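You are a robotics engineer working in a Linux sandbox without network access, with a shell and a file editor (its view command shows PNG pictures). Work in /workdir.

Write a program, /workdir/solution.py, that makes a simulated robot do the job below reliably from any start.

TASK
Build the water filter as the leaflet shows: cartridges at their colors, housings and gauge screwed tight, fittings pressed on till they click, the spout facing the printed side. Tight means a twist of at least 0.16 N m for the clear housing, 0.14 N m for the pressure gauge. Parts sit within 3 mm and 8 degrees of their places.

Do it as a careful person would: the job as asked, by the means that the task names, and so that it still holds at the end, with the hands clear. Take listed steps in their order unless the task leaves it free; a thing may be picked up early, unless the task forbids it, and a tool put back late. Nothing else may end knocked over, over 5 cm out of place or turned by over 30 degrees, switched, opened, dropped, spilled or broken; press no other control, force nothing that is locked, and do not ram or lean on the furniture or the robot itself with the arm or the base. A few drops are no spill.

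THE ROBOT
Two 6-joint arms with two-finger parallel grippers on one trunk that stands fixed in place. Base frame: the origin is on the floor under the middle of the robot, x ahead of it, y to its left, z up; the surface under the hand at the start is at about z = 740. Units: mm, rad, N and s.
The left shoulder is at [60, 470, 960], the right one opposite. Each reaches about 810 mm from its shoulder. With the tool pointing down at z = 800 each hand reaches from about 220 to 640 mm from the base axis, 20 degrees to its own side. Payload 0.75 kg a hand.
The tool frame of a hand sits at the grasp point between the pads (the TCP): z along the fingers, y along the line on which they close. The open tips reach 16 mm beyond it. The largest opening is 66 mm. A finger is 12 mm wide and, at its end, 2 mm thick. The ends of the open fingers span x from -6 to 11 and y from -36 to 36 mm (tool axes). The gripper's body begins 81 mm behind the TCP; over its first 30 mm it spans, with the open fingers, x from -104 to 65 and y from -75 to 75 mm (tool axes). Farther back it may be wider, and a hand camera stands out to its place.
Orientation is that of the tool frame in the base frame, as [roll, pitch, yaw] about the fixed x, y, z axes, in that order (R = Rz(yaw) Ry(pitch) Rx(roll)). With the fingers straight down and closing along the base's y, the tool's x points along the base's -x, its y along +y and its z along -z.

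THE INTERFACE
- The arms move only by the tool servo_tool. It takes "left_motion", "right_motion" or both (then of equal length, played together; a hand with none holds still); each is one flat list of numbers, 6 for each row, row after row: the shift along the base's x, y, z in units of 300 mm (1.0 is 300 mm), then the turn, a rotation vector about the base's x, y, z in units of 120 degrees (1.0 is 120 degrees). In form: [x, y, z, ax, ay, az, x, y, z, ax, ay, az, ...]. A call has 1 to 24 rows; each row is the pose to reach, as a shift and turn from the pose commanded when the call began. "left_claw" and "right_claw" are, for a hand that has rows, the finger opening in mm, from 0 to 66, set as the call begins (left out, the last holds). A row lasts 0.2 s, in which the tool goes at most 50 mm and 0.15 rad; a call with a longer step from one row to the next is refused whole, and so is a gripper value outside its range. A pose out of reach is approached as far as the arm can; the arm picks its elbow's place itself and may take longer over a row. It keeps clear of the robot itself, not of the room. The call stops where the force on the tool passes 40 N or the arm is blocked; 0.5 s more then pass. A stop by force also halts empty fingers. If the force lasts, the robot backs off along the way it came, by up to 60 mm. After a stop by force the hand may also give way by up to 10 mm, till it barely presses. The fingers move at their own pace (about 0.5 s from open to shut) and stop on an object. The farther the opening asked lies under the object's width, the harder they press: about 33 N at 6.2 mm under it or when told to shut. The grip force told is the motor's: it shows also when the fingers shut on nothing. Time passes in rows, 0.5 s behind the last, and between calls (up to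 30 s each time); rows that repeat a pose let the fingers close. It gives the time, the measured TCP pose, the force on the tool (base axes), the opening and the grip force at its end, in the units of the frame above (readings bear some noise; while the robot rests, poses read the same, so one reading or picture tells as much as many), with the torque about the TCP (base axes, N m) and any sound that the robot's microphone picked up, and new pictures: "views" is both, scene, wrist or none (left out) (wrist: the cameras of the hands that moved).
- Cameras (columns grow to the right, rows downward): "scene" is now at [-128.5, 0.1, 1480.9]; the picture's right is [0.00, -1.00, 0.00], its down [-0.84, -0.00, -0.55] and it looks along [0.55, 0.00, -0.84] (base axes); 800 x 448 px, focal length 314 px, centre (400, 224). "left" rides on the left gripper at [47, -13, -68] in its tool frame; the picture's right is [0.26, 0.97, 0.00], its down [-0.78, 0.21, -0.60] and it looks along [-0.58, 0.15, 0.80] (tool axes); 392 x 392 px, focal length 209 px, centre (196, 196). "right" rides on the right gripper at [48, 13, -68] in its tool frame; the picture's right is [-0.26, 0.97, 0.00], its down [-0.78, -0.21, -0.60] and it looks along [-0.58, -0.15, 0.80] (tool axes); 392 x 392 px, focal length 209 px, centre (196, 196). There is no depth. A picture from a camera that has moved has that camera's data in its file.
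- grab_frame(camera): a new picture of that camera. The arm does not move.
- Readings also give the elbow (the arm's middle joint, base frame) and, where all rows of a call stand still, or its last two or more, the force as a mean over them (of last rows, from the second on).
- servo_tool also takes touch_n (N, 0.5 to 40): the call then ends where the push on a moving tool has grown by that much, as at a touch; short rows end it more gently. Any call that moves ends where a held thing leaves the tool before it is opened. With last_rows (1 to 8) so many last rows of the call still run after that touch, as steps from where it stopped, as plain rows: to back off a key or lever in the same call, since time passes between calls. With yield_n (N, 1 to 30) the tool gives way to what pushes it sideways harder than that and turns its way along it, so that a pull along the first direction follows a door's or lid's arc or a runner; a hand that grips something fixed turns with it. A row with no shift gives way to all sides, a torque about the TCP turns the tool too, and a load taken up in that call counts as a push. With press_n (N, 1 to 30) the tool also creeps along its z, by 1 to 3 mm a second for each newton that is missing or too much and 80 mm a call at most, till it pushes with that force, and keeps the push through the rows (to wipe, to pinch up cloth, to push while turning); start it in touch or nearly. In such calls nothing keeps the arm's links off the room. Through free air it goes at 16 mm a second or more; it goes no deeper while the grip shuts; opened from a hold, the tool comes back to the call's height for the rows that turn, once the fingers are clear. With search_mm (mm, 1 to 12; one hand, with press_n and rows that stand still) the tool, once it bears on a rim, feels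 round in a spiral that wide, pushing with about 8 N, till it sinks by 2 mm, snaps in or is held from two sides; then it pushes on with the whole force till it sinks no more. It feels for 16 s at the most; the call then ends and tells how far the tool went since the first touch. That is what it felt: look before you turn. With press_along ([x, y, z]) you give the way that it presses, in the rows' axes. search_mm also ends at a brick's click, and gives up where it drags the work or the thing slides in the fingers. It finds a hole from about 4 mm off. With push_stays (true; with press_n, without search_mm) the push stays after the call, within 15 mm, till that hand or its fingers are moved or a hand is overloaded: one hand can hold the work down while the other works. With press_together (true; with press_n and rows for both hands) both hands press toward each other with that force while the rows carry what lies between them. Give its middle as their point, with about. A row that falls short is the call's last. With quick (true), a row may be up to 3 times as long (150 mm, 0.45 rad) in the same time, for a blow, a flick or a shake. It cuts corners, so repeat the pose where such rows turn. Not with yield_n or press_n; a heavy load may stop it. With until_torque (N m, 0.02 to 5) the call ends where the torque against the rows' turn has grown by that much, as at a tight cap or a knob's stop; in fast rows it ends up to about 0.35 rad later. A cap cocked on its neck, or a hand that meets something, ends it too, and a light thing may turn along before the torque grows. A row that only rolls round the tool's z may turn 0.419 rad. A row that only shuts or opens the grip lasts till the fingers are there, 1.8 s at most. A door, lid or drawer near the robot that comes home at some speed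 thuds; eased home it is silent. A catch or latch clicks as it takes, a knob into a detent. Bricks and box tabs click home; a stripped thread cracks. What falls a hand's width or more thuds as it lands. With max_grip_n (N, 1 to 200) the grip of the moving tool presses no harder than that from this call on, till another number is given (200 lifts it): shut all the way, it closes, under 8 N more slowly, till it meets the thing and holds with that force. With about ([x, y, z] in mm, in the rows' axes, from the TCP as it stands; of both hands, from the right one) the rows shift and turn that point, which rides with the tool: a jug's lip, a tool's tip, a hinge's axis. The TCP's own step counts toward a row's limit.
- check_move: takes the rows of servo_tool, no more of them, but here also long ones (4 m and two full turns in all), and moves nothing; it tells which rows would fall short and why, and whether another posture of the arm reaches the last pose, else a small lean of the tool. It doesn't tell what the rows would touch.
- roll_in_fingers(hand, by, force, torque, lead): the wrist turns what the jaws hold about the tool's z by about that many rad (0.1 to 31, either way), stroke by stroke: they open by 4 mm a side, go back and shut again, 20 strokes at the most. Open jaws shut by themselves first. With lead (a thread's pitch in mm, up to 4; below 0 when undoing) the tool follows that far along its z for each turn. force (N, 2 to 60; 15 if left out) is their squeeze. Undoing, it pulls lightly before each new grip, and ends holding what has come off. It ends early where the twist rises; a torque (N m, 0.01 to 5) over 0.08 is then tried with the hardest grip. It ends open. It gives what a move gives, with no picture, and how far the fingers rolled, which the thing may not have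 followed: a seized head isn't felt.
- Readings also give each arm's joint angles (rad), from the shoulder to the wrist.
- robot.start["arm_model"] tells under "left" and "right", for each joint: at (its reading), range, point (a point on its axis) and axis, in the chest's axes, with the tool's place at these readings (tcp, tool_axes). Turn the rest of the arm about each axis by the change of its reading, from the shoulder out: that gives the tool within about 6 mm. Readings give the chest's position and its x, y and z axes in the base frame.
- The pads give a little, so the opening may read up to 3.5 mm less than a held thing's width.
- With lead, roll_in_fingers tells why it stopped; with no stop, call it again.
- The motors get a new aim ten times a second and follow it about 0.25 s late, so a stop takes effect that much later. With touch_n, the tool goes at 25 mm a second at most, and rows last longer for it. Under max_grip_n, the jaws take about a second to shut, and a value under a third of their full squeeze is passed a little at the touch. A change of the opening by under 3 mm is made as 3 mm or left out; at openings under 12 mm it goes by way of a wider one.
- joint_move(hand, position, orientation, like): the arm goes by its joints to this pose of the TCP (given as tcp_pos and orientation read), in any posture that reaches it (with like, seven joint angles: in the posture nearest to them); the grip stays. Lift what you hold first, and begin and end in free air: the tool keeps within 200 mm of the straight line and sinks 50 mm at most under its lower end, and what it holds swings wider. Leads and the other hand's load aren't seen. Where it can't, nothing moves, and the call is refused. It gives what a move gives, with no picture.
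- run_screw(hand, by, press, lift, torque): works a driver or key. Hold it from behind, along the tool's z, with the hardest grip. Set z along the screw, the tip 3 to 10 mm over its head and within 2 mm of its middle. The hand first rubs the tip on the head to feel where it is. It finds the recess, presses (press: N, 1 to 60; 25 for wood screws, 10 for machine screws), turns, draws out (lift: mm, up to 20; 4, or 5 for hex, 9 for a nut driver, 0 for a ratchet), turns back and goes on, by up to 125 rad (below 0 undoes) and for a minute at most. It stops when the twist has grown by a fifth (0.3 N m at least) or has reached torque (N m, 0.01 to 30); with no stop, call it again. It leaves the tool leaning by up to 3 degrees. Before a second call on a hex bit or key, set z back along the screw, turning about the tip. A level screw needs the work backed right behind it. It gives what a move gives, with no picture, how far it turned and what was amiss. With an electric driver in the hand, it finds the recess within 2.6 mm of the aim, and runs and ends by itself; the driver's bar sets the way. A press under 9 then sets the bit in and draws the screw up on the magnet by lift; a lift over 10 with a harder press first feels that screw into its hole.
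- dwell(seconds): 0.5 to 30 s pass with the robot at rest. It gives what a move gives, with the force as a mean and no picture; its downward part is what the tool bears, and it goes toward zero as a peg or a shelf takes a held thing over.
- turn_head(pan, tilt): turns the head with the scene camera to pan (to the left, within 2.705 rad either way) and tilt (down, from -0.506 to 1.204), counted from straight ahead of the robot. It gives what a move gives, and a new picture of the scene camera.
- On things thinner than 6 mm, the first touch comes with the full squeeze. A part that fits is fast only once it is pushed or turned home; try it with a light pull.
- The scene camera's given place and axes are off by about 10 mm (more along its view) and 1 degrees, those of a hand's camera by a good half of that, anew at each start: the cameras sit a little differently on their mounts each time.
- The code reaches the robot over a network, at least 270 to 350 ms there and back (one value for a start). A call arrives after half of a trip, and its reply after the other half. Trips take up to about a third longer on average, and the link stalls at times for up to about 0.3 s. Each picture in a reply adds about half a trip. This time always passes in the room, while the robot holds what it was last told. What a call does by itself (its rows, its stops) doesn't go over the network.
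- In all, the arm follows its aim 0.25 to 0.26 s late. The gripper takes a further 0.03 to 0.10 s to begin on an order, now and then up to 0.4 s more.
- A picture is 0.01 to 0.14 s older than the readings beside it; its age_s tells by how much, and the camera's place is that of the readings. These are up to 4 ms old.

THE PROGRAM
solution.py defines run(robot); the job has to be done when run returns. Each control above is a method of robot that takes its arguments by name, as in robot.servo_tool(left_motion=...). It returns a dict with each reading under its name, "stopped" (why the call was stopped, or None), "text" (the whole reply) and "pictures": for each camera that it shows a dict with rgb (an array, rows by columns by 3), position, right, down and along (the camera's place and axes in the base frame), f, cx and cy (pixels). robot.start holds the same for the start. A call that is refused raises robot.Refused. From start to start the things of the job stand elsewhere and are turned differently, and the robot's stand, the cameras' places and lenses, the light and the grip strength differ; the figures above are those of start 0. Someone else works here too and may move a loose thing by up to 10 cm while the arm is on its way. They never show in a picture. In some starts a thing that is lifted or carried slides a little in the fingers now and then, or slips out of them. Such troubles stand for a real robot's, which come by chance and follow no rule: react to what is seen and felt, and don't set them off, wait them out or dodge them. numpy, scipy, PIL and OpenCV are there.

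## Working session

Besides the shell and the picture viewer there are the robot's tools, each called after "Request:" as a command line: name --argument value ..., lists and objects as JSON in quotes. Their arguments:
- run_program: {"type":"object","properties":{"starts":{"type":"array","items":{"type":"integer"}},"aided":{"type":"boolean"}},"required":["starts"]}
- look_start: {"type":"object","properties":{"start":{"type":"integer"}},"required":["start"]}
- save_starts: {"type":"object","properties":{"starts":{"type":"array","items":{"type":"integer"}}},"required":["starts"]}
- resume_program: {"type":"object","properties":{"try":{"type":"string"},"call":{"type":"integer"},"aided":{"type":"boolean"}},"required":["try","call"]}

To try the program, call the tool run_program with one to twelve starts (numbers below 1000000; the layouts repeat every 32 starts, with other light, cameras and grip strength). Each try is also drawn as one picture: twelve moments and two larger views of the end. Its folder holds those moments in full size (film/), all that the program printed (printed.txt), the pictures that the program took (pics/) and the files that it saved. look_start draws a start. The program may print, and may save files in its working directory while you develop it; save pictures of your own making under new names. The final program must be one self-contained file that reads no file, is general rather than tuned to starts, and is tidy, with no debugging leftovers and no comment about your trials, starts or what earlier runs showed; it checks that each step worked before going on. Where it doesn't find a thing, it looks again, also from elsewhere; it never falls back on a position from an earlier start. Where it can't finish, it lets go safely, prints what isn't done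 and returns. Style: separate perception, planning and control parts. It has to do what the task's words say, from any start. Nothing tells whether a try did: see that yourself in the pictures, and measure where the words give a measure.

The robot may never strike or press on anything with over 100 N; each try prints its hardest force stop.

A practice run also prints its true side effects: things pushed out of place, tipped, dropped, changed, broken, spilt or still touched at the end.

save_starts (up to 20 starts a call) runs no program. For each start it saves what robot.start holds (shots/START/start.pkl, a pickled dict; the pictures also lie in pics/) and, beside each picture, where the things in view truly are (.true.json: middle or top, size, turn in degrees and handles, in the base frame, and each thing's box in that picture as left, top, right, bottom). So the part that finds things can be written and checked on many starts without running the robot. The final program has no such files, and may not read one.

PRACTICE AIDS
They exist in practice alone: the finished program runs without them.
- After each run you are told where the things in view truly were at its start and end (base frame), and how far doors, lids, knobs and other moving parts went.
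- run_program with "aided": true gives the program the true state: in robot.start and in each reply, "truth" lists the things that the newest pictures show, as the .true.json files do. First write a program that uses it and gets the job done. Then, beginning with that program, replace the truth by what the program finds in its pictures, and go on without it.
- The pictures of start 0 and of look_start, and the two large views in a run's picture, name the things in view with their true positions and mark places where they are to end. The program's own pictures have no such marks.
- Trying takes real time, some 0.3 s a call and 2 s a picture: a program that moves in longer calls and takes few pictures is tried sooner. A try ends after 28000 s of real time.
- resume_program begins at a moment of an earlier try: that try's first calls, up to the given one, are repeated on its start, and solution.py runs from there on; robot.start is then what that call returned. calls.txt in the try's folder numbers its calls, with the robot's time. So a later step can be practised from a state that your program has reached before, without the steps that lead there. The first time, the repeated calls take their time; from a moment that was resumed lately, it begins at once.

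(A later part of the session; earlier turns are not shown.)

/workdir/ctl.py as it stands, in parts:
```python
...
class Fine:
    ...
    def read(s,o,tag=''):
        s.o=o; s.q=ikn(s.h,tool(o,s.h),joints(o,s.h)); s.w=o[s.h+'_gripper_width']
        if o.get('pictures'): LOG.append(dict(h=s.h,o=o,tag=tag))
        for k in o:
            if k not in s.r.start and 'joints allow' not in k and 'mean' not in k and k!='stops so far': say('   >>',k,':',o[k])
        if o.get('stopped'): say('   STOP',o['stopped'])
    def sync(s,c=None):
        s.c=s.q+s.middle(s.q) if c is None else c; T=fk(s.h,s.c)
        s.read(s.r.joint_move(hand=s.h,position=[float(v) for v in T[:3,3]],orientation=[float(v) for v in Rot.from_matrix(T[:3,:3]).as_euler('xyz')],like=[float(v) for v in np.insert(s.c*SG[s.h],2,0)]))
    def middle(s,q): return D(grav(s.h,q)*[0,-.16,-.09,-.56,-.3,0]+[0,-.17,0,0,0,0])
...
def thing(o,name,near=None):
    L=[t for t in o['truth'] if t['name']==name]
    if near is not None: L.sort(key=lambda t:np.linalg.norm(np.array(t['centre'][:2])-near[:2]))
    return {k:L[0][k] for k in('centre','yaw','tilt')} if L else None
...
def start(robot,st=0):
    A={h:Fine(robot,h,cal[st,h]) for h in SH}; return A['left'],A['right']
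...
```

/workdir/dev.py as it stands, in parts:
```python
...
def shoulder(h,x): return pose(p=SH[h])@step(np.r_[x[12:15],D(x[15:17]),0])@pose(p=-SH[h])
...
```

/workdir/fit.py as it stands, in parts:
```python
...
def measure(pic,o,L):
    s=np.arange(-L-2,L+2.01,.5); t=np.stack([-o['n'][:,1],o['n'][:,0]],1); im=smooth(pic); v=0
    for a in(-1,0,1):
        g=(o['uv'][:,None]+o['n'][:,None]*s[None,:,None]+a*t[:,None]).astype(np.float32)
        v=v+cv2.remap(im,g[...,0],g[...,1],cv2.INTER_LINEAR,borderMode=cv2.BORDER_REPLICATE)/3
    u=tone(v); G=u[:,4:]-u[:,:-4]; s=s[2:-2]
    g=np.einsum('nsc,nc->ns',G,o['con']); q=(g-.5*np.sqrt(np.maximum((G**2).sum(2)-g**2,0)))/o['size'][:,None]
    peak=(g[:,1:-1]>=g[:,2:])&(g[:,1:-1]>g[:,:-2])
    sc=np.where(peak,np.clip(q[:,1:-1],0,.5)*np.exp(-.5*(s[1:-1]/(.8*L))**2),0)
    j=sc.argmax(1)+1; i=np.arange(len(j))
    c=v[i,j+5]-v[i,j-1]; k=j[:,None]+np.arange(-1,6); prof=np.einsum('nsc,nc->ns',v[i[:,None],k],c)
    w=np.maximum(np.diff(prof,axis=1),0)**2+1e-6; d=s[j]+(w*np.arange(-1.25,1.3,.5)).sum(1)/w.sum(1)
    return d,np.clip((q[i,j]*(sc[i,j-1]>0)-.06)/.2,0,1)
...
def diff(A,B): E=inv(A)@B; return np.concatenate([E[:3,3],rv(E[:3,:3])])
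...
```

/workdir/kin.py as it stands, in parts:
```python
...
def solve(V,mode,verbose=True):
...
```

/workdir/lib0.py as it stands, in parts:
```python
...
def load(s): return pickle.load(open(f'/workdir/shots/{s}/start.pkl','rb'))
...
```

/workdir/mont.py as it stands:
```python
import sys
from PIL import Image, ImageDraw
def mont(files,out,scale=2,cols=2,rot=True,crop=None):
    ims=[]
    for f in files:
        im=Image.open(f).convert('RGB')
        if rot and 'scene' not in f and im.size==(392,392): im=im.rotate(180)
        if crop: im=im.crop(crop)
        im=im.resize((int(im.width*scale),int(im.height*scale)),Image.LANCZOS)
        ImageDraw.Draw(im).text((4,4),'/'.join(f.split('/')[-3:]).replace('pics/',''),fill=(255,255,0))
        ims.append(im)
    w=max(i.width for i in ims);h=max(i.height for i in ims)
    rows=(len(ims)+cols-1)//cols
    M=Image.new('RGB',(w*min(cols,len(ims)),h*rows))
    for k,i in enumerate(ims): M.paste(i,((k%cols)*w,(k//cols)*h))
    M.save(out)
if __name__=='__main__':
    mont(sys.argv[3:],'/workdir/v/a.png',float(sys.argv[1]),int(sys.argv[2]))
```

View /workdir/v/a.png

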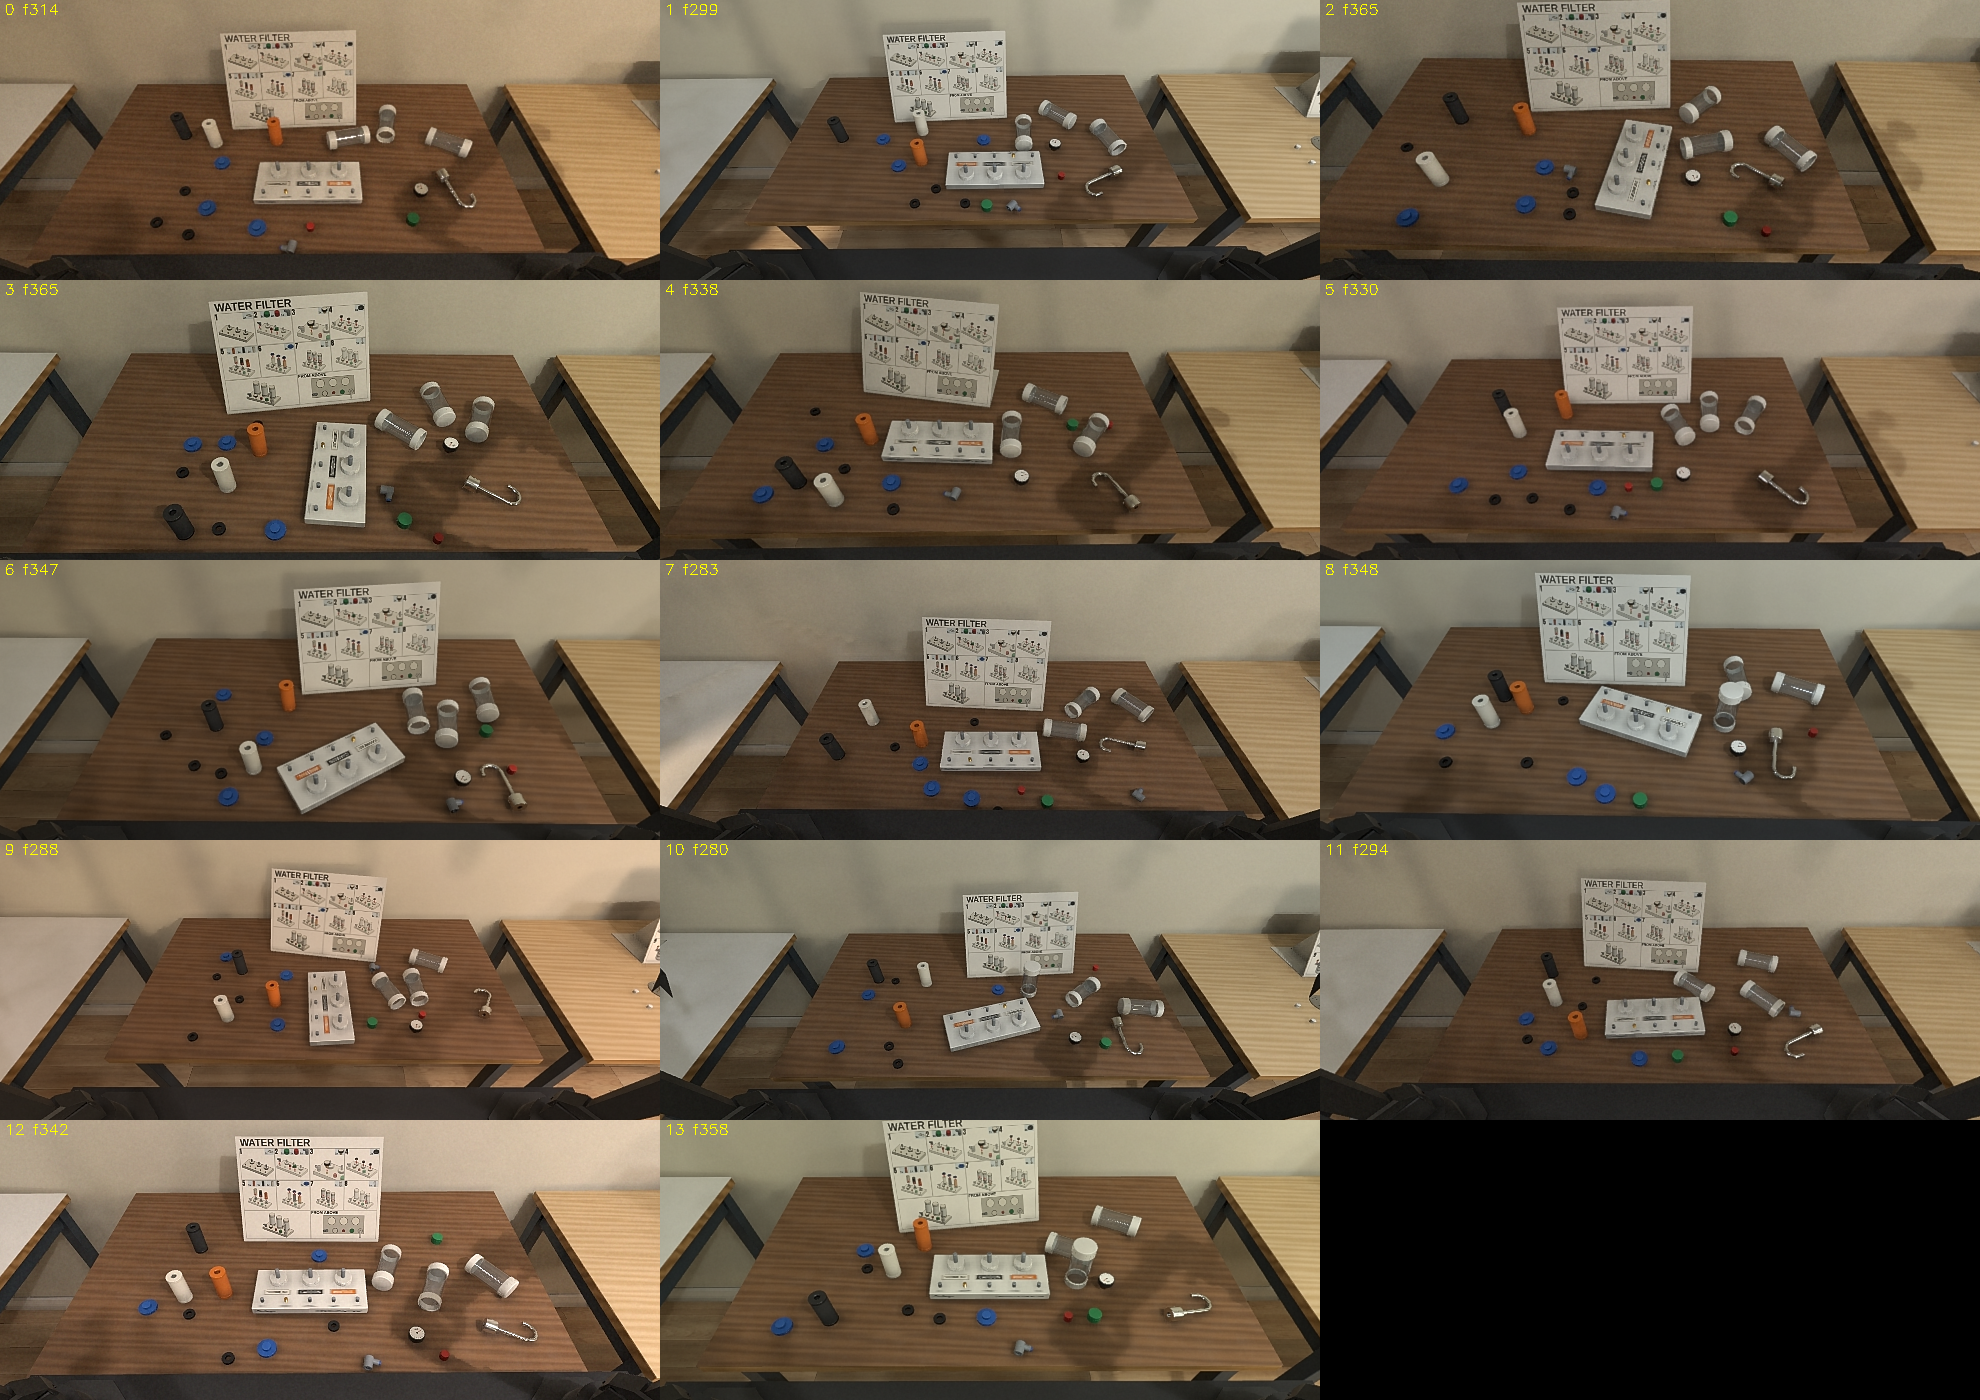

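```bash
mkdir -p /workdir/src && cd /workdir && cat > src/00_geometry.py <<'EOF'
"""Builds the three-stage water filter with two arms, as its leaflet shows.

The file has five parts: models (shapes and arm kinematics), perception (what is where), planning
(which hand, which grasp, which way), control (moving the soft arms precisely) and the job itself.
Lengths are in mm, angles in rad, forces in N; poses are 4x4 matrices.
"""
from dataclasses import dataclass, field
from functools import cached_property
from itertools import product

import cv2
import numpy as np
from scipy.optimize import nnls
from scipy.spatial import ConvexHull
from scipy.spatial.transform import Rotation

DEG = np.pi / 180
TABLE_Z = 740.0
HANDS = ('left', 'right')


# ======================================================================================== geometry

def pose(x=0.0, y=0.0, z=0.0):
    """A pure shift; like the turns below it takes arrays and then gives arrays of poses."""
    out = np.zeros(np.broadcast(x, y, z).shape + (4, 4)) + np.eye(4)
    out[..., 0, 3], out[..., 1, 3], out[..., 2, 3] = x, y, z
    return out


def _turn(angle, i, j):
    out = np.zeros(np.shape(angle) + (4, 4)) + np.eye(4)
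    out[..., i, i] = out[..., j, j] = np.cos(angle)
    out[..., j, i] = np.sin(angle)
    out[..., i, j] = -out[..., j, i]
    return out


def rot_x(angle):
    return _turn(angle, 1, 2)


def rot_y(angle):
    return _turn(angle, 2, 0)


def rot_z(angle):
    return _turn(angle, 0, 1)


def frame(axes, origin):
    out = np.eye(4)
    out[:3, :3], out[:3, 3] = axes, origin
    return out


def inverse(T):
    return np.linalg.inv(T)


def carry(T, points):
    """Points given in the frame T, expressed in its parent frame."""
    return np.asarray(points, float) @ np.swapaxes(T[..., :3, :3], -1, -2) + (
        T[..., None, :3, 3] if np.ndim(points) > 1 else T[..., :3, 3])


def rotation_vector(R):
    return Rotation.from_matrix(R[:3, :3]).as_rotvec()


def twist(six):
    """The pose with the given shift and rotation vector."""
    return frame(cv2.Rodrigues(np.array(six[3:], float))[0], six[:3])


def between(A, B):
    """Shift and rotation vector that lead from A to B, in the axes of A."""
    step = inverse(A) @ B
    return np.r_[step[:3, 3], rotation_vector(step)]


def blend(A, B, share):
    return A @ twist(between(A, B) * share)


def raised(T, height):
    return pose(z=height) @ T


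def on_table(x, y, yaw=0.0):
    return pose(x, y, TABLE_Z) @ rot_z(yaw)


def heading(T):
    return np.arctan2(T[..., 1, 0], T[..., 0, 0])


def wrapped(angle):
    return (angle + np.pi) % (2 * np.pi) - np.pi


def length(vectors):
    return np.linalg.norm(vectors, axis=-1)


def spread(shift, turn):
    """Covariance of a small pose error from its deviations in mm and in degrees."""
    return np.diag(np.r_[np.ones(3) * shift, np.ones(3) * turn * DEG] ** 2)
EOF
cat > src/10_models.py <<'EOF'


# ========================================================================================== models

SHOULDER = {'left': pose(60, 470, 960), 'right': pose(60, -470, 960)}
JOINT_SIGN = {'left': np.array([-1, 1, 1, -1, 1, -1]), 'right': np.ones(6)}
JOINT_LOW = np.array([-3.054, -1.815, 0.035, -3.054, -1.832, -3.054])
JOINT_HIGH = np.array([3.054, 1.2217, 3.106, 3.054, 2.199, 3.054])
ELBOW_OFFSET, LINK, HAND_LENGTH = 60.0, 300.0, 200.0
MAX_OPENING = 66.0


def links(q):
    """Frames of the six links and of the tool, seen from the shoulder."""
    q = np.moveaxis(np.asarray(q), -1, 0)
    waist = rot_z(q[0])
    upper = waist @ rot_y(q[1])
    fore = upper @ pose(ELBOW_OFFSET, 0, LINK) @ rot_y(q[2])
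    roll = fore @ pose(z=LINK) @ rot_z(q[3])
    pitch = roll @ rot_y(q[4])
    hand = pitch @ rot_z(q[5])
    return waist, upper, fore, roll, pitch, hand, hand @ pose(z=HAND_LENGTH)


def forward(q):
    return links(q)[-1]


def solve_arm(T):
    """Joint angles (elbow up, wrist bent down) for tool poses seen from the shoulder; NaN out of reach."""
    wrist = T[..., :3, 3] - HAND_LENGTH * T[..., :3, 2]
    upper, offset = np.hypot(ELBOW_OFFSET, LINK), np.arctan2(ELBOW_OFFSET, LINK)
    cosine = (length(wrist) ** 2 - upper ** 2 - LINK ** 2) / (2 * upper * LINK)
    bend = np.arccos(np.where(np.abs(cosine) <= 1, cosine, np.nan))
    q1 = np.arctan2(wrist[..., 1], wrist[..., 0])
    q2 = (np.arctan2(length(wrist[..., :2]), wrist[..., 2]) - offset
          - np.arctan2(LINK * np.sin(bend), upper + LINK * np.cos(bend)))
    q3 = bend + offset
    M = rot_y(-q2 - q3) @ rot_z(-q1) @ T
    return np.stack([q1, q2, q3, np.arctan2(M[..., 1, 2], M[..., 0, 2]), np.arccos(np.clip(M[..., 2, 2], -1, 1)),
                     np.arctan2(M[..., 2, 1], -M[..., 2, 0])], -1)


def joint_axes(q):
    frames = links(q)
    axes = np.array([F[:3, k] for F, k in zip(frames, (2, 1, 1, 2, 1, 2))])
    return axes, np.array([F[:3, 3] for F in frames[:6]]), frames


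def jacobian(q, point=(0, 0, 0)):
    """Shift of a point of the tool, and turn of the tool, for each joint's motion."""
    axes, origins, frames = joint_axes(q)
    return np.vstack([np.cross(axes, carry(frames[-1], point) - origins).T, axes.T])


def gravity_torques(q):
    axes, origins, frames = joint_axes(q)
    torques = np.zeros(6)
    for kg, link, centre in ((0.79, 1, (20, 0, 227)), (0.74, 2, (0, 0, 186)), (0.115, 4, (0, 0, 45)),
                             (0.75, 5, (-10, 0, 100))):
        moments = np.cross(carry(frames[link], centre) - origins, (0, 0, -9.81e-3 * kg))
        torques[:link + 1] += (axes * moments).sum(1)[:link + 1]
    return torques


@dataclass(eq=False)
class Solid:
    """A convex piece of a thing. Only sharp ones have an outline that can be measured."""
    vertices: np.ndarray
    material: str
    sharp: bool = True

    @cached_property
    def planes(self):
        return np.unique(ConvexHull(self.vertices).equations.round(5), axis=0)

    def moved(self, T):
        return Solid(carry(T, self.vertices), self.material, self.sharp)


def box(xs, ys, zs, material, sharp=True):
    return Solid(np.array(list(product(xs, ys, zs)), float), material, sharp)


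def drum(radius, bottom, top, material, chamfer=0.0, x=0.0, y=0.0, sharp=True, sides=32):
    """An upright cylinder whose upper edge may be chamfered."""
    rings = [(bottom, radius), (top - chamfer, radius)] + [(top, radius - chamfer)] * (chamfer > 0)
    angles = np.arange(sides) * 2 * np.pi / sides
    scale = 2 / (1 + np.cos(np.pi / sides))
    return Solid(np.array([(x + scale * r * np.cos(a), y + scale * r * np.sin(a), z) for z, r in rings for a in angles]),
                 material, sharp)


def rod(radius, start, end, material):
    """A cylinder between two points (x, z) of the xz plane."""
    step = np.subtract(end, start)
    return drum(radius, 0, length(step), material, sides=16).moved(pose(start[0], 0, start[1]) @ rot_y(np.arctan2(*step)))


def finger_solids(opening):
    """The ends of both fingers in the tool frame, and masks for their upper parts."""
    tip = [(8.5, 0, 16.4), (-1.3, 0, 16.4), (8.5, 1.8, 16.4), (-1.3, 2, 16.4), (13, 2, -8), (-9.3, 2.2, -8),
           (13, 11, -8), (-9.3, 11, -8), (18.7, 4, -32), (-18.3, 4.6, -32), (18.7, 22, -32), (-18.3, 19, -32)]
    root = [(x, y, z) for xs, ys, z in (((-20, 22), (1, 22), -24), ((-32, 34), (1, 32), -44), ((-30, 32), (1, 34), -62))
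            for x in xs for y in ys]
    return [Solid((np.array(corners) + (0, opening / 2, 0)) * (1, side, 1), material, material != 'mask')
            for corners, material in ((tip, 'black'), (root, 'mask')) for side in (-1, 1)]


PLATE_TOP, BOSS_TOP, POST_TOP, PORT_TOP = 26.0, 40.0, 70.0, 39.0
POSTS = [(x, 28.0) for x in (-88.0, 0.0, 88.0)]
PORTS = [(x, -44.0) for x in (-124.0, -62.0, 0.0, 62.0, 124.0)]


def base_solids():
    plate = [(sx * (150 - inset), sy * (68 - inset), z) for sx in (-1, 1) for sy in (-1, 1)
             for z, inset in ((3, 1.5), (4.5, 0), (PLATE_TOP - 1.5, 0), (PLATE_TOP, 1.5))]
    return ([Solid(np.array(plate), 'white')]
            + [box((x - 34, x + 34), (-22, -6), (PLATE_TOP, PLATE_TOP + 0.1), colour)
               for x, colour in ((0, 'black'), (88, 'orange'))]
            + [drum(23, PLATE_TOP, BOSS_TOP, 'white', 0, *post) for post in POSTS]
            + [drum(5.9, BOSS_TOP, POST_TOP, 'grey', 2, *post) for post in POSTS]
            + [drum(4.9, PLATE_TOP, PORT_TOP, 'brass' if k == 1 else 'grey', 1.5, *port) for k, port in enumerate(PORTS)])
EOF
cat basep.pkl | python3 -c "import pickle,sys; print(pickle.load(sys.stdin.buffer))"; python3 mont.py 2 3 $(python3 - <<'EOF'
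import pickle
L=pickle.load(open('/workdir/runs/006_start0/log.pkl','rb'))
import cv2
n=0
for tag in('spout','gauge','elbow'):
    V=[l for l in L if l['tag']==tag]
    for l in V[-2:]:
        cv2.imwrite(f'/workdir/v/t{n}.png',l['o']['pictures'][l['h']]['rgb'][:,:,::-1]); print(f'/workdir/v/t{n}.png'); n+=1
EOF
); python3 -c "
import cv2
im=cv2.imread('/workdir/v/a.png'); print(im.shape)
import numpy as np
cv2.imwrite('/workdir/v/a.png',np.vstack([np.hstack([im[r*784+330:r*784+784,c*784+130:c*784+680] for c in range(3)]) for r in range(2)]))"
```

```text
{'W': 67.9, 'H': 23.12, 'c': 1.92, 'c0': 1.38, 'px': 88.19, 'py': 28.03, 'bz': 37.01, 'br': 22.94, 'pz': 67.18, 'pr': 5.84, 'pc': 2.06, 'qc': 1.63, 'q0': -124.26, 'q1': -62.1, 'q2': -0.01, 'q3': 62.09, 'q4': 124.19, 'qy': -44.1, 'qz': 36.11, 'gz': 35.76, 'qr': 4.9, 'gr': 4.77, 'lx': 87.51, 'lw': 33.73, 'ly': -14.05, 'lh': 8.12, 'l0': 0.46, 'lz': 0.12}
(1568, 2352, 3)
```

View /workdir/v/a.png

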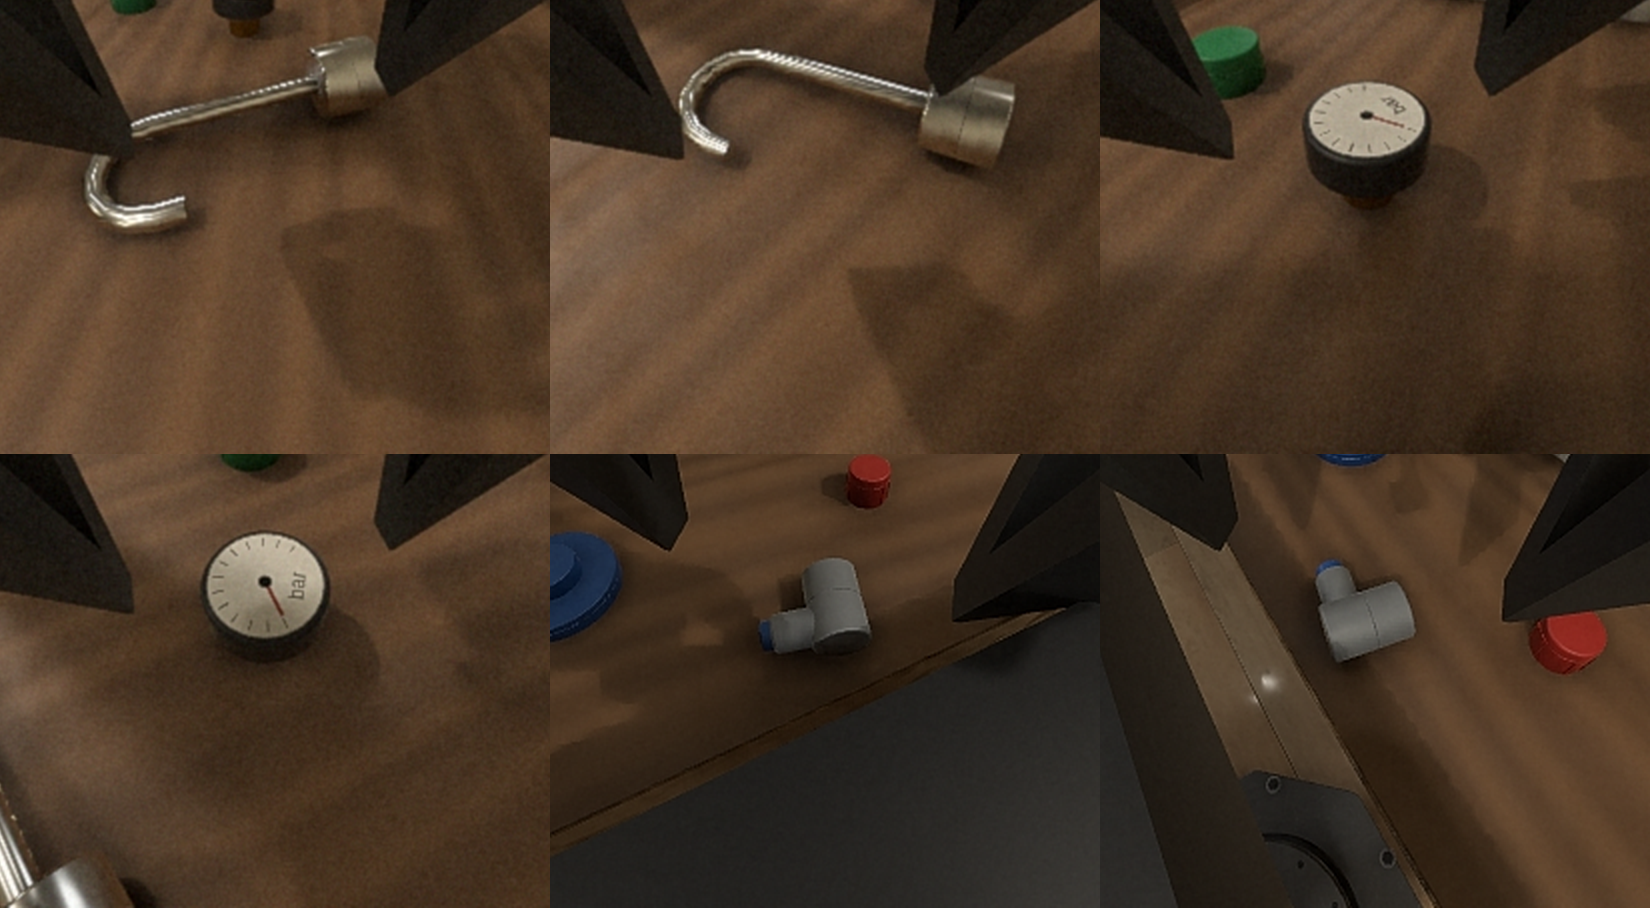

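```bash
cd /workdir && cat > src/12_parts.py <<'EOF'


def ring_solids(outer, inner, bottom, top, material, pieces=12):
    arcs = (np.arange(pieces)[:, None] + np.linspace(0, 1, 4)) * 2 * np.pi / pieces
    return [Solid(np.array([(r * np.cos(a), r * np.sin(a), z) for z in (bottom, top)
                            for r, angles in ((outer, arc), (inner, arc[[0, -1]])) for a in angles]), material)
            for arc in arcs]


def spout_solids(hub=17.0, hub_top=22.0, tube=3.8, straight=103.5, bend=24.0, end=9.0):
    arch = [(bend * (1 - np.cos(a)), straight + bend * np.sin(a)) for a in np.linspace(0, np.pi, 7)]
    line = [(0, hub_top)] + arch + [(2 * bend, straight - end)]
    return [drum(hub, 0, hub_top, 'steel', 1)] + [rod(tube, a, b, 'steel') for a, b in zip(line, line[1:])]


def lying(height, middle, pitch=0.0, roll=0.0):
    """A part on its side, its axis along x; the point at `middle` on its axis is `height` over the origin."""
    return pose(z=height) @ rot_y(np.pi / 2 + pitch) @ rot_z(np.pi / 2 + roll) @ pose(z=-middle)


@dataclass(eq=False)
class Kind:
    """A sort of thing. Its frame has z up and its origin under its axis, as it sits in the filter."""
    name: str
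    solids: list
    rests: list = field(default_factory=lambda: [np.eye(4)])
    round: bool = True

    @cached_property
    def vertices(self):
        return np.vstack([solid.vertices for solid in self.solids])

    @cached_property
    def height(self):
        return self.vertices[:, 2].max()

    @cached_property
    def radius(self):
        return length(self.vertices[:, :2]).max()

    def yaws(self, rest):
        """The turns on the table that look different."""
        if self.round and abs(rest[2, 2]) > 0.99:
            return np.zeros(1)
        extent = length(carry(rest, self.vertices)[:, :2]).max()
        return np.linspace(0, 2 * np.pi, 4 * int(2 + extent / 9), endpoint=False)


def cartridge(colour):
    return Kind(colour + ' cartridge', [drum(19.8, 0, 90, colour, 1), drum(7, 90, 90.05, 'mask', sharp=False)])


BASE = Kind('filter base', base_solids(), round=False)
SEAL = Kind('rubber seal', [drum(15, 0, 9, 'black', 0.7)])
CAP = Kind('blue cap', [drum(23.5, 0, 9, 'blue', 1), drum(11, 9, 17, 'blue')])
CARTRIDGES = [cartridge(colour) for colour in ('white', 'black', 'orange')]
RED_CAP = Kind('red port cap', [drum(10, 0, 19, 'red', 1.5)])
KNOB = Kind('green flow knob', [drum(15.8, 0, 22, 'green', 1.5)])
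GAUGE = Kind('pressure gauge', [drum(8.5, 0, 18, 'brass'), drum(19.8, 18, 32, 'black', 1), drum(17.8, 32, 32.05, 'white')])
ELBOW = Kind('inlet elbow', [drum(10.6, 0, 30, 'grey', 0.7), rod(7, (0, 21), (24, 21), 'grey'),
                             rod(5.4, (24, 21), (27.7, 21), 'blue')],
             [np.eye(4), lying(10.6, 15, roll=-8.5 * DEG), lying(10.6, 15, roll=188.5 * DEG)], round=False)
HOUSING = Kind('clear housing', ring_solids(28.7, 25.5, 0, 17.8, 'white')
               + [drum(27.5, 17.8, 107.6, 'clear', sharp=False), drum(28.7, 107.6, 130.8, 'white', 1.5)],
               [np.eye(4), lying(28.7, 65.4)])
SPOUT = Kind('spout', spout_solids(), [np.eye(4), lying(10.1, 60, 6.5 * DEG), lying(10.1, 60, 6.5 * DEG, np.pi)], round=False)


@dataclass(eq=False)
class Thing:
    """One real thing and where it is believed to be."""
    kind: Kind
    pose: np.ndarray = None
    rest: int = 0
    doubt: float = 0.0

    @property
    def spot(self):
        """Its place on the table: the frame that its rest pose is given in."""
        return self.pose @ inverse(self.kind.rests[self.rest])

    @property
    def pieces(self):
        return [(solid, self.pose) for solid in self.kind.solids]
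EOF
cat > src/20_view.py <<'EOF'


# ====================================================================================== perception

# Each material's colour next to that of the table: mean and deviation of (log brightness, red - blue, green excess).
MATERIALS = {
    'wood': ((-0.05, 0.0, 0.0), (0.35, 0.10, 0.035)),
    'white': ((0.75, -0.55, 0.03), (0.25, 0.10, 0.04)),
    'grey': ((0.15, -0.72, 0.03), (0.35, 0.12, 0.04)),
    'black': ((-0.80, -0.55, 0.02), (0.35, 0.12, 0.05)),
    'blue': ((-0.10, -1.90, 0.05), (0.35, 0.40, 0.12)),
    'red': ((-0.20, 0.80, -0.65), (0.35, 0.30, 0.20)),
    'green': ((-0.20, -1.00, 0.80), (0.35, 0.25, 0.25)),
    'orange': ((0.20, 0.85, 0.05), (0.35, 0.25, 0.10)),
    'brass': ((0.00, 0.70, 0.40), (0.45, 0.30, 0.12)),
    'steel': ((0.45, -0.35, 0.05), (0.45, 0.15, 0.05)),
    'clear': ((0.25, -0.42, 0.02), (0.30, 0.12, 0.04)),
}
COLOUR_AXES = np.array([[1 / 3, 1, -0.5], [1 / 3, 0, 1], [1 / 3, -1, -0.5]], np.float32)
EDGE_WEIGHTS = np.array([0.7, 0.7, 0.8], np.float32)
NEAR_PLANE = 10.0


def colour_of(rgb):
    return np.log(np.asarray(rgb, np.float32) + 12) @ COLOUR_AXES


@dataclass
class Fit:
    """A pose found from an outline, its covariance (own axes), and how much of the outline was really there."""
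    pose: np.ndarray
    covariance: np.ndarray
    share: float
    points: int


class View:
    """One picture with its camera's pose. `screens` are (solid, pose) pairs that ride with the camera."""

    def __init__(self, picture, camera, screens=()):
        self.image = cv2.GaussianBlur(np.asarray(picture['rgb'], np.float32), (0, 0), 0.6)
        self.size = np.array(self.image.shape[1::-1])
        self.focal, self.centre = picture['f'], np.array([picture['cx'], picture['cy']]) - 0.5
        self.camera, self.screens = camera, list(screens)
        self.wood = None
        self.cover = np.ones(self.image.shape[:2], np.float32)
        self._likeness = {}

    def local(self, T):
        return inverse(self.camera) @ T

    def project(self, local_points):
        return local_points[..., :2] / np.maximum(local_points[..., 2:], 1e-6) * self.focal + self.centre

    def pixel(self, points):
        return self.project(carry(inverse(self.camera), points))

    def rays(self, pixels):
        return np.concatenate([(pixels - self.centre) / self.focal, np.ones(pixels.shape[:-1] + (1,))], -1)

    def on_plane(self, pixels, z):
        rays = self.rays(np.asarray(pixels, float)) @ self.camera[:3, :3].T
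        return self.camera[:3, 3] + rays * ((z - self.camera[2, 3]) / np.minimum(rays[..., 2:], -1e-3))

    def contains(self, pixels, border=0):
        return ((pixels >= border) & (pixels <= self.size - 1 - border)).all(-1)

    def contour(self, solid, local_pose):
        """The corners of a solid's silhouette in order: in the camera's frame and in pixels."""
        points = carry(local_pose, solid.vertices)
        front = points[:, 2] >= NEAR_PLANE
        if not front.any():
            return None
        if not front.all():
            a, b = points[front][:, None], points[~front][None]
            cuts = a + (b - a) * (a[..., 2:] - NEAR_PLANE) / (a[..., 2:] - b[..., 2:])
            points = np.vstack([points[front], cuts.reshape(-1, 3)])
        pixels = self.project(points)
        order = cv2.convexHull(pixels.astype(np.float32), returnPoints=False)[:, 0]
        return points[order], pixels[order]

    # ---- regions: which pixels look like a material, and where a shape matches them

    def paint(self, canvas, solid, local_pose, value, shrink=1, corner=(0, 0)):
        contour = self.contour(solid, local_pose)
        if contour is not None:
            pixels = (contour[1] + 0.5) / shrink - 0.5 - corner
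            cv2.fillConvexPoly(canvas, (pixels.clip(-3e4, 3e4) * 16).round().astype(np.int32), value, shift=4)

    def mask(self, pieces, margin=0):
        canvas = np.zeros(self.cover.shape, np.uint8)
        for solid, T in pieces:
            self.paint(canvas, solid, self.local(T), 1)
        return cv2.dilate(canvas, np.ones((2 * margin + 1,) * 2, np.uint8)) > 0

    def ignore(self, mask):
        self.cover[mask] = 0
        self._likeness = {key: value for key, value in self._likeness.items() if key[1] is None}

    @cached_property
    def colours(self):
        return colour_of(self.image)

    def density(self, material):
        mean, deviation = np.array(MATERIALS[material], np.float32)
        distance = (((self.colours - self.wood - mean) / deviation) ** 2).sum(-1)
        return (1 + distance / 12) ** -7.5

    def likeness(self, material, shrink=None):
        """How surely each pixel shows the material; when shrunk, ignored pixels count as nothing."""
        key = material, shrink
        if key not in self._likeness:
            if shrink is None:
                own = self.density(material)
                self._likeness[key] = own / (own + (material != 'wood') * self.density('wood') + 0.02)
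            else:
                self._likeness[key] = cv2.resize(self.likeness(material) * self.cover, None, fx=1 / shrink,
                                                 fy=1 / shrink, interpolation=cv2.INTER_AREA)
        return self._likeness[key]

    def match(self, solids, T, reach):
        """Slides the shape by up to `reach` pixels; gives the best score (1 is perfect) and the pixel shift."""
        local = self.local(T)
        corners = carry(local, np.vstack([solid.vertices for solid in solids]))
        pixels = self.project(corners).clip(-60, self.size + 60)
        extent = np.ptp(pixels, axis=0)
        if corners[:, 2].min() < NEAR_PLANE or extent.min() < 1:
            return -1.0, np.zeros(2)
        shrink = 2 ** int(np.clip(np.log2(np.sqrt(extent.prod()) / 28), 0, 3))
        corner = np.floor(pixels.min(0) / shrink).astype(int) - 4
        width, height = (extent / shrink).astype(int) + 10
        materials = sorted({solid.material for solid in solids})
        labels = np.zeros((2 * height, 2 * width), np.uint8)
        centres = carry(T, np.array([solid.vertices.mean(0) for solid in solids]))
        for k in np.lexsort((-length(centres - self.camera[:3, 3]), np.round(centres[:, 2] / 3))):
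            self.paint(labels, solids[k], local, materials.index(solids[k].material) + 1, shrink / 2, 2 * corner)
        steps = int(reach / shrink) + 1
        window = (int(width + 2 * steps), int(height + 2 * steps))
        shift = np.array([[1, 0, steps - corner[0]], [0, 1, steps - corner[1]]], float)
        scores, total = 0.0, 1e-6
        for k, material in enumerate(materials, 1):
            inside = (labels == k).astype(np.uint8)
            if material == 'mask' or not inside.any():
                continue
            around = cv2.dilate(inside, np.ones((11, 11), np.uint8)) * (labels == 0)
            weight = np.sqrt(inside.sum())
            template = weight * (inside / inside.sum() - around / max(around.sum(), 5 * weight))
            template = cv2.resize(4 * template.astype(np.float32), (width, height), interpolation=cv2.INTER_AREA)
            seen = cv2.warpAffine(self.likeness(material, shrink), shift, window, flags=cv2.INTER_NEAREST)
            scores, total = scores + cv2.matchTemplate(seen, template, cv2.TM_CCORR), total + weight
        _, best, _, place = cv2.minMaxLoc(scores / total + np.zeros((1, 1)))
        return best, (np.array(place) - steps) * shrink

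    def slide(self, kind, rest, spot, reach):
        """Best match of a thing resting near `spot`: its score and its spot."""
        score, shift = self.match(kind.solids, spot @ kind.rests[rest], reach)
        middle = carry(spot @ kind.rests[rest], (0, 0, kind.height / 2))
        return score, pose(*(self.on_plane(self.pixel(middle) + shift, middle[2]) - middle)) @ spot

    def search(self, kind, centre, radius, rests=None, yaws=None, keep=6):
        """The best places for a thing on the table within `radius` of `centre`: (score, rest, spot)."""
        gap = 0.17 * length(self.camera[:3, 3] - (*centre, TABLE_Z))
        steps = np.arange(-round(radius / gap), round(radius / gap) + 1) * gap
        points = np.array([(centre[0] + dx, centre[1] + dy, TABLE_Z) for dx, dy in product(steps, steps)
                           if np.hypot(dx, dy) <= radius + gap / 2])
        evidence = cv2.dilate(sum(cv2.blur(self.likeness(material, 1), (3, 3)) for material in
                                  {solid.material for solid in kind.solids} - {'mask'}), np.ones((65, 65), np.uint8))
        found = []
        for point, pixel in zip(points, self.pixel(points)):
            if self.contains(pixel, -25) and evidence[tuple(pixel.clip(0, self.size - 1).astype(int)[::-1])] > 0.4:
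                reach = self.focal * min(radius, 0.6 * gap) / length(self.camera[:3, 3] - point)
                for rest in range(len(kind.rests)) if rests is None else rests:
                    for yaw in kind.yaws(kind.rests[rest]) if yaws is None else yaws:
                        found.append((*self.slide(kind, rest, on_table(*point[:2], yaw), reach), rest))
        found.sort(key=lambda item: -item[0])
        best = []
        for _, spot, rest in found:
            crowd = sum(length(spot[:2, 3] - other[:2, 3]) < 20 for _, _, other in best)
            if crowd < 4 and len(best) < 4 * keep and length(spot[:2, 3] - centre) < radius + 15:
                score, spot = self.slide(kind, rest, spot, 3)
                best.append((score, rest, spot))
        return sorted(best, key=lambda item: -item[0])

    # ---- edges: the exact pose of a shape from its outline

    def first_hits(self, pieces, pixels):
        """For each pixel the index of the nearest of the pieces (solid, local pose), or -1."""
        rays = self.rays(pixels)
        depth, index = np.full(len(rays), np.inf), np.full(len(rays), -1)
        for k, (solid, T) in enumerate(pieces):
            points = carry(T, solid.vertices)
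            flat = points[:, :2] / np.maximum(points[:, 2:], 1e-3)
            near = np.flatnonzero(((rays[:, :2] >= flat.min(0)) & (rays[:, :2] <= flat.max(0))).all(1))
            if len(near):
                normals = solid.planes[:, :3] @ T[:3, :3].T
                slope = rays[near] @ normals.T + 1e-12
                crossing = (normals @ T[:3, 3] - solid.planes[:, 3]) / slope
                entry = np.where(slope < 0, crossing, 0).max(1)
                hit = (entry < np.where(slope > 0, crossing, np.inf).min(1)) & (entry < depth[near])
                depth[near[hit]], index[near[hit]] = entry[hit], k
        return index

    def outline(self, solids, T, others):
        """Visible outline points: in the thing's frame, in pixels, their normals and the colour step across them."""
        local = self.local(T)
        pieces = [(solid, local) for solid in solids if solid.material != 'clear']
        samples = [(np.zeros(0, int), np.zeros((0, 3)), np.zeros((0, 2)), np.zeros((0, 2)))]
        for k, (solid, _) in enumerate(pieces):
            contour = self.contour(solid, local) if solid.sharp else None
            if contour is None:
                continue
            corners, pixels = contour
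            sides = np.roll(pixels, -1, 0) - pixels
            lengths = length(sides) + 1e-9
            ends = np.cumsum(lengths)
            along = np.arange(1.2, ends[-1], 2.5)
            i = np.searchsorted(ends, along)
            share = (1 - (ends[i] - along) / lengths[i])[:, None]
            a, b = corners[i], np.roll(corners, -1, 0)[i]
            points = ((1 - share) * a / a[:, 2:] + share * b / b[:, 2:]) / ((1 - share) / a[:, 2:] + share / b[:, 2:])
            sample = (np.full(len(i), k), points, pixels[i] + share * sides[i], sides[i, ::-1] * (1, -1) / lengths[i, None])
            samples.append([column[self.contains(sample[2], 4)] for column in sample])
        owner, points, pixels, normals = map(np.concatenate, zip(*samples))
        pieces += [(solid, self.local(place)) for solid, place in others if solid.material != 'clear']
        hits = self.first_hits(pieces, np.vstack([pixels + normals * step for step in (-2, -0.7, 0.7, 3)])).reshape(4, -1)
        names = np.array([solid.material for solid, _ in pieces] + ['wood'])
        colours = np.array([MATERIALS.get(name, MATERIALS['wood'])[0] for name in names]) * EDGE_WEIGHTS
        step = colours[hits[2]] - colours[hits[1]]
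        good = ((hits[1] == owner) & (length(step) > 0.15) & (names[hits[2]] == names[hits[3]])
                & (names[hits] != 'mask').all(0))
        return carry(inverse(local), points[good]), pixels[good], normals[good], step[good]

    def edge_offsets(self, pixels, normals, steps, reach):
        """How far along each normal the expected colour step really lies, and how clear it is."""
        offsets = np.arange(-reach - 2, reach + 2.01, 0.5)
        grid = pixels[:, None] + normals[:, None] * offsets[:, None]
        grids = [(grid + side * (normals[:, ::-1] * (-1, 1))[:, None]).astype(np.float32) for side in (-1, 0, 1)]
        rgb = sum(cv2.remap(self.image, g[..., 0], g[..., 1], cv2.INTER_LINEAR, borderMode=cv2.BORDER_REPLICATE)
                  for g in grids) / 3
        colours = colour_of(rgb) * EDGE_WEIGHTS
        change, offsets = colours[:, 4:] - colours[:, :-4], offsets[2:-2]
        size = length(steps)[:, None]
        wanted = np.einsum('nsc,nc->ns', change, steps / size)
        clarity = (wanted - 0.5 * np.sqrt(np.maximum((change ** 2).sum(2) - wanted ** 2, 0))) / size
        peak = (wanted[:, 1:-1] >= wanted[:, 2:]) & (wanted[:, 1:-1] > wanted[:, :-2])
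        merit = peak * clarity[:, 1:-1].clip(0, 0.5) * np.exp(-0.8 * (offsets[1:-1] / reach) ** 2)
        rows, best = np.arange(len(pixels)), merit.argmax(1) + 1
        around = rgb[rows[:, None], best[:, None] + np.arange(-1, 6)]
        rise = np.diff(np.einsum('nsc,nc->ns', around, around[:, -1] - around[:, 0])).clip(0) ** 2 + 1e-6
        return (offsets[best] + rise @ np.arange(-1.25, 1.3, 0.5) / rise.sum(1),
                ((clarity[rows, best] * (merit[rows, best - 1] > 0) - 0.06) / 0.2).clip(0, 1))

    def fit(self, solids, expected, covariance, others=(), start=None, reaches=(8, 5, 3, 2.5)):
        """Fits the outline of the solids, given the expected pose and its covariance in the thing's own axes."""
        T, prior = expected if start is None else start, np.linalg.inv(covariance)
        for reach in reaches:
            points, pixels, normals, steps = self.outline(solids, T, others)
            if len(points) < 6:
                return Fit(expected, covariance, 0.0, 0)
            offsets, clarity = self.edge_offsets(pixels, normals, steps, reach)
            local = self.local(T)
            seen = carry(local, points)
            pull = (self.focal / seen[:, 2:] * np.c_[normals, -(normals * seen[:, :2]).sum(1) / seen[:, 2]]) @ local[:3, :3]
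            J, error, move = np.c_[pull, np.cross(points, pull)], between(expected, T), np.zeros(6)
            for scale in np.geomspace(reach, max(reach / 5, 0.6), 6):
                weights = clarity / (1 + ((offsets - J @ move) / scale) ** 2) ** 2 / max(scale, 1) ** 2
                information = J.T @ (J * weights[:, None]) + prior
                move = np.linalg.solve(information, J.T @ (weights * offsets) - prior @ error)
            T = T @ twist(move)
        good = (np.abs(offsets - J @ move) < 1) & (clarity > 0.2)
        return Fit(T, np.linalg.inv(information), good.mean(), int(good.sum()))
EOF
cat > build.py <<'EOF'
import glob,sys
src=''.join(open(f).read() for f in sorted(glob.glob('/workdir/src/*.py')))
open('/workdir/wf.py','w').write(src)
if 'final' in sys.argv: open('/workdir/solution.py','w').write(src)
EOF
cat > dv.py <<'EOF'
import os,pickle,glob,time,sys
os.system('python3 /workdir/build.py')
from wf import *
np.set_printoptions(precision=2,suppress=True,linewidth=170)
def data(s): return pickle.load(open(glob.glob(f'/workdir/runs/02[34]_start{s}/log.pkl')[0],'rb'))
def campose(p): return frame(np.array([p['right'],p['down'],p['along']]).T,p['position'])
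def tr(L,name): return [t for t in L[2]['o']['truth'] if t['name']==name]
def draw(view,items,z=2,rot=False,txt=''):
    "items: (solids,T,others)"
    im=cv2.resize(view.image[:,:,::-1].clip(0,255).astype(np.uint8),None,fx=z,fy=z,interpolation=cv2.INTER_CUBIC)
    for solids,T,oth in items:
        P,px,n,st=view.outline(solids,T,oth)
        if not len(P): continue
        d,c=view.edge_offsets(px,n,st,2.5)
        for p,g in zip(px,(abs(d)<1)&(c>.2)): cv2.circle(im,tuple(int(round(v)) for v in (p+.5)*z-.5),1 if z>1.4 else 0,(0,255,0) if g else (0,0,255),-1)
    if rot: im=im[::-1,::-1].copy()
    cv2.putText(im,txt,(4,14),0,.45,(0,255,255)); return im
def sheet(ims,cols,out='/workdir/v/a.png'):
    ims=list(ims)
    while len(ims)%cols: ims.append(np.zeros_like(ims[0]))
    cv2.imwrite(out,np.vstack([np.hstack(ims[i:i+cols]) for i in range(0,len(ims),cols)]))
EOF
cat > t1.py <<'EOF'
from dv import *
for s in range(14):
    L=data(s); p=L[2]['o']['pictures']['scene']; v=View(p,campose(p))
    v.wood=np.median(v.colours[v.mask([(box((350,700),(-450,450),(739,740),'wood'),np.eye(4))])],0)
    t=time.time(); r=v.search(BASE,(470,50),260); b=tr(L,'filter base')[0]
    f=v.fit(BASE.solids,r[0][2],spread((20,20,12),(1,1,5)))
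    print(s,v.wood,[round(x[0],2) for x in r[:6]],r[0][2][:2,3]-b['centre'][:2],round(wrapped(heading(r[0][2])-b['yaw']*DEG)/DEG,1),'|',f.pose[:3,3]-[*b['centre'][:2],740],round(f.share,2),f.points,round(time.time()-t,1))
EOF
python3 t1.py
```

```text
0 [4.36 0.71 0.02] [0.65, 0.6, 0.57, 0.56, 0.46, 0.46] [0.7  3.18] 0.0 | [-3.34  5.3   4.69] 0.99 215 3.8
1 [4.38 0.52 0.02] [0.63, 0.62, 0.59, 0.58, 0.36, 0.36] [-1.15  8.57] 0.0 | [ 4.52  9.18 -5.44] 0.97 183 3.6
2 [4.31 0.58 0.02] [0.64, 0.62, 0.61, 0.58, 0.55, 0.53] [13.81  3.42] -2.5 | [16.87  2.57 -1.21] 1.0 222 3.6
3 [4.35 0.6  0.04] [0.61, 0.59, 0.58, 0.57, 0.49, 0.34] [-8.9  21.86] 5.0 | [-6.45 19.72 -2.68] 0.99 240 3.8
4 [4.28 0.59 0.03] [0.62, 0.62, 0.61, 0.61, 0.4, 0.36] [-9.02 25.44] 2.0 | [-16.51  21.77   8.81] 1.0 212 3.9
5 [4.32 0.57 0.  ] [0.64, 0.64, 0.61, 0.61, 0.44, 0.42] [-20.66 -17.28] 2.0 | [ -5.38 -16.67 -17.57] 0.98 208 3.9
6 [4.27 0.61 0.02] [0.65, 0.63, 0.63, 0.59, 0.58, 0.4] [  3.16 -12.17] 1.5 | [  6.31 -12.37 -10.05] 0.97 235 3.9
7 [4.3  0.55 0.02] [0.66, 0.63, 0.58, 0.58, 0.38, 0.37] [-12.1   -2.46] 0.0 | [-14.38  -2.51   5.01] 0.99 195 3.9
8 [4.41 0.47 0.02] [0.6, 0.57, 0.52, 0.5, 0.44, 0.44] [ 29.12 -32.89] -1.5 | [  3.88 -31.82  28.21] 0.98 222 3.8
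9 [ 4.4   0.66 -0.  ] [0.62, 0.57, 0.55, 0.54, 0.5, 0.49] [ 2.24 17.  ] 0.5 | [-1.06 15.24 -1.29] 1.0 175 3.7
10 [4.35 0.53 0.02] [0.59, 0.59, 0.59, 0.58, 0.53, 0.52] [-22.79  -0.89] -2.5 | [ -4.95  -1.79 -20.24] 0.96 179 3.9
11 [4.26 0.55 0.02] [0.6, 0.6, 0.59, 0.59, 0.59, 0.59] [  8.85 -12.88] 1.5 | [  6.94 -13.48   1.78] 0.98 192 3.9
12 [ 4.6   0.61 -0.  ] [0.62, 0.57, 0.57, 0.54, 0.4, 0.4] [29.2   0.49] 0.0 | [14.43  1.73 13.92] 0.99 220 4.0
13 [4.45 0.59 0.05] [0.54, 0.51, 0.5, 0.5, 0.48, 0.46] [20.63 -1.88] 0.0 | [-1.81 -0.1  30.28] 0.97 231 4.0
```

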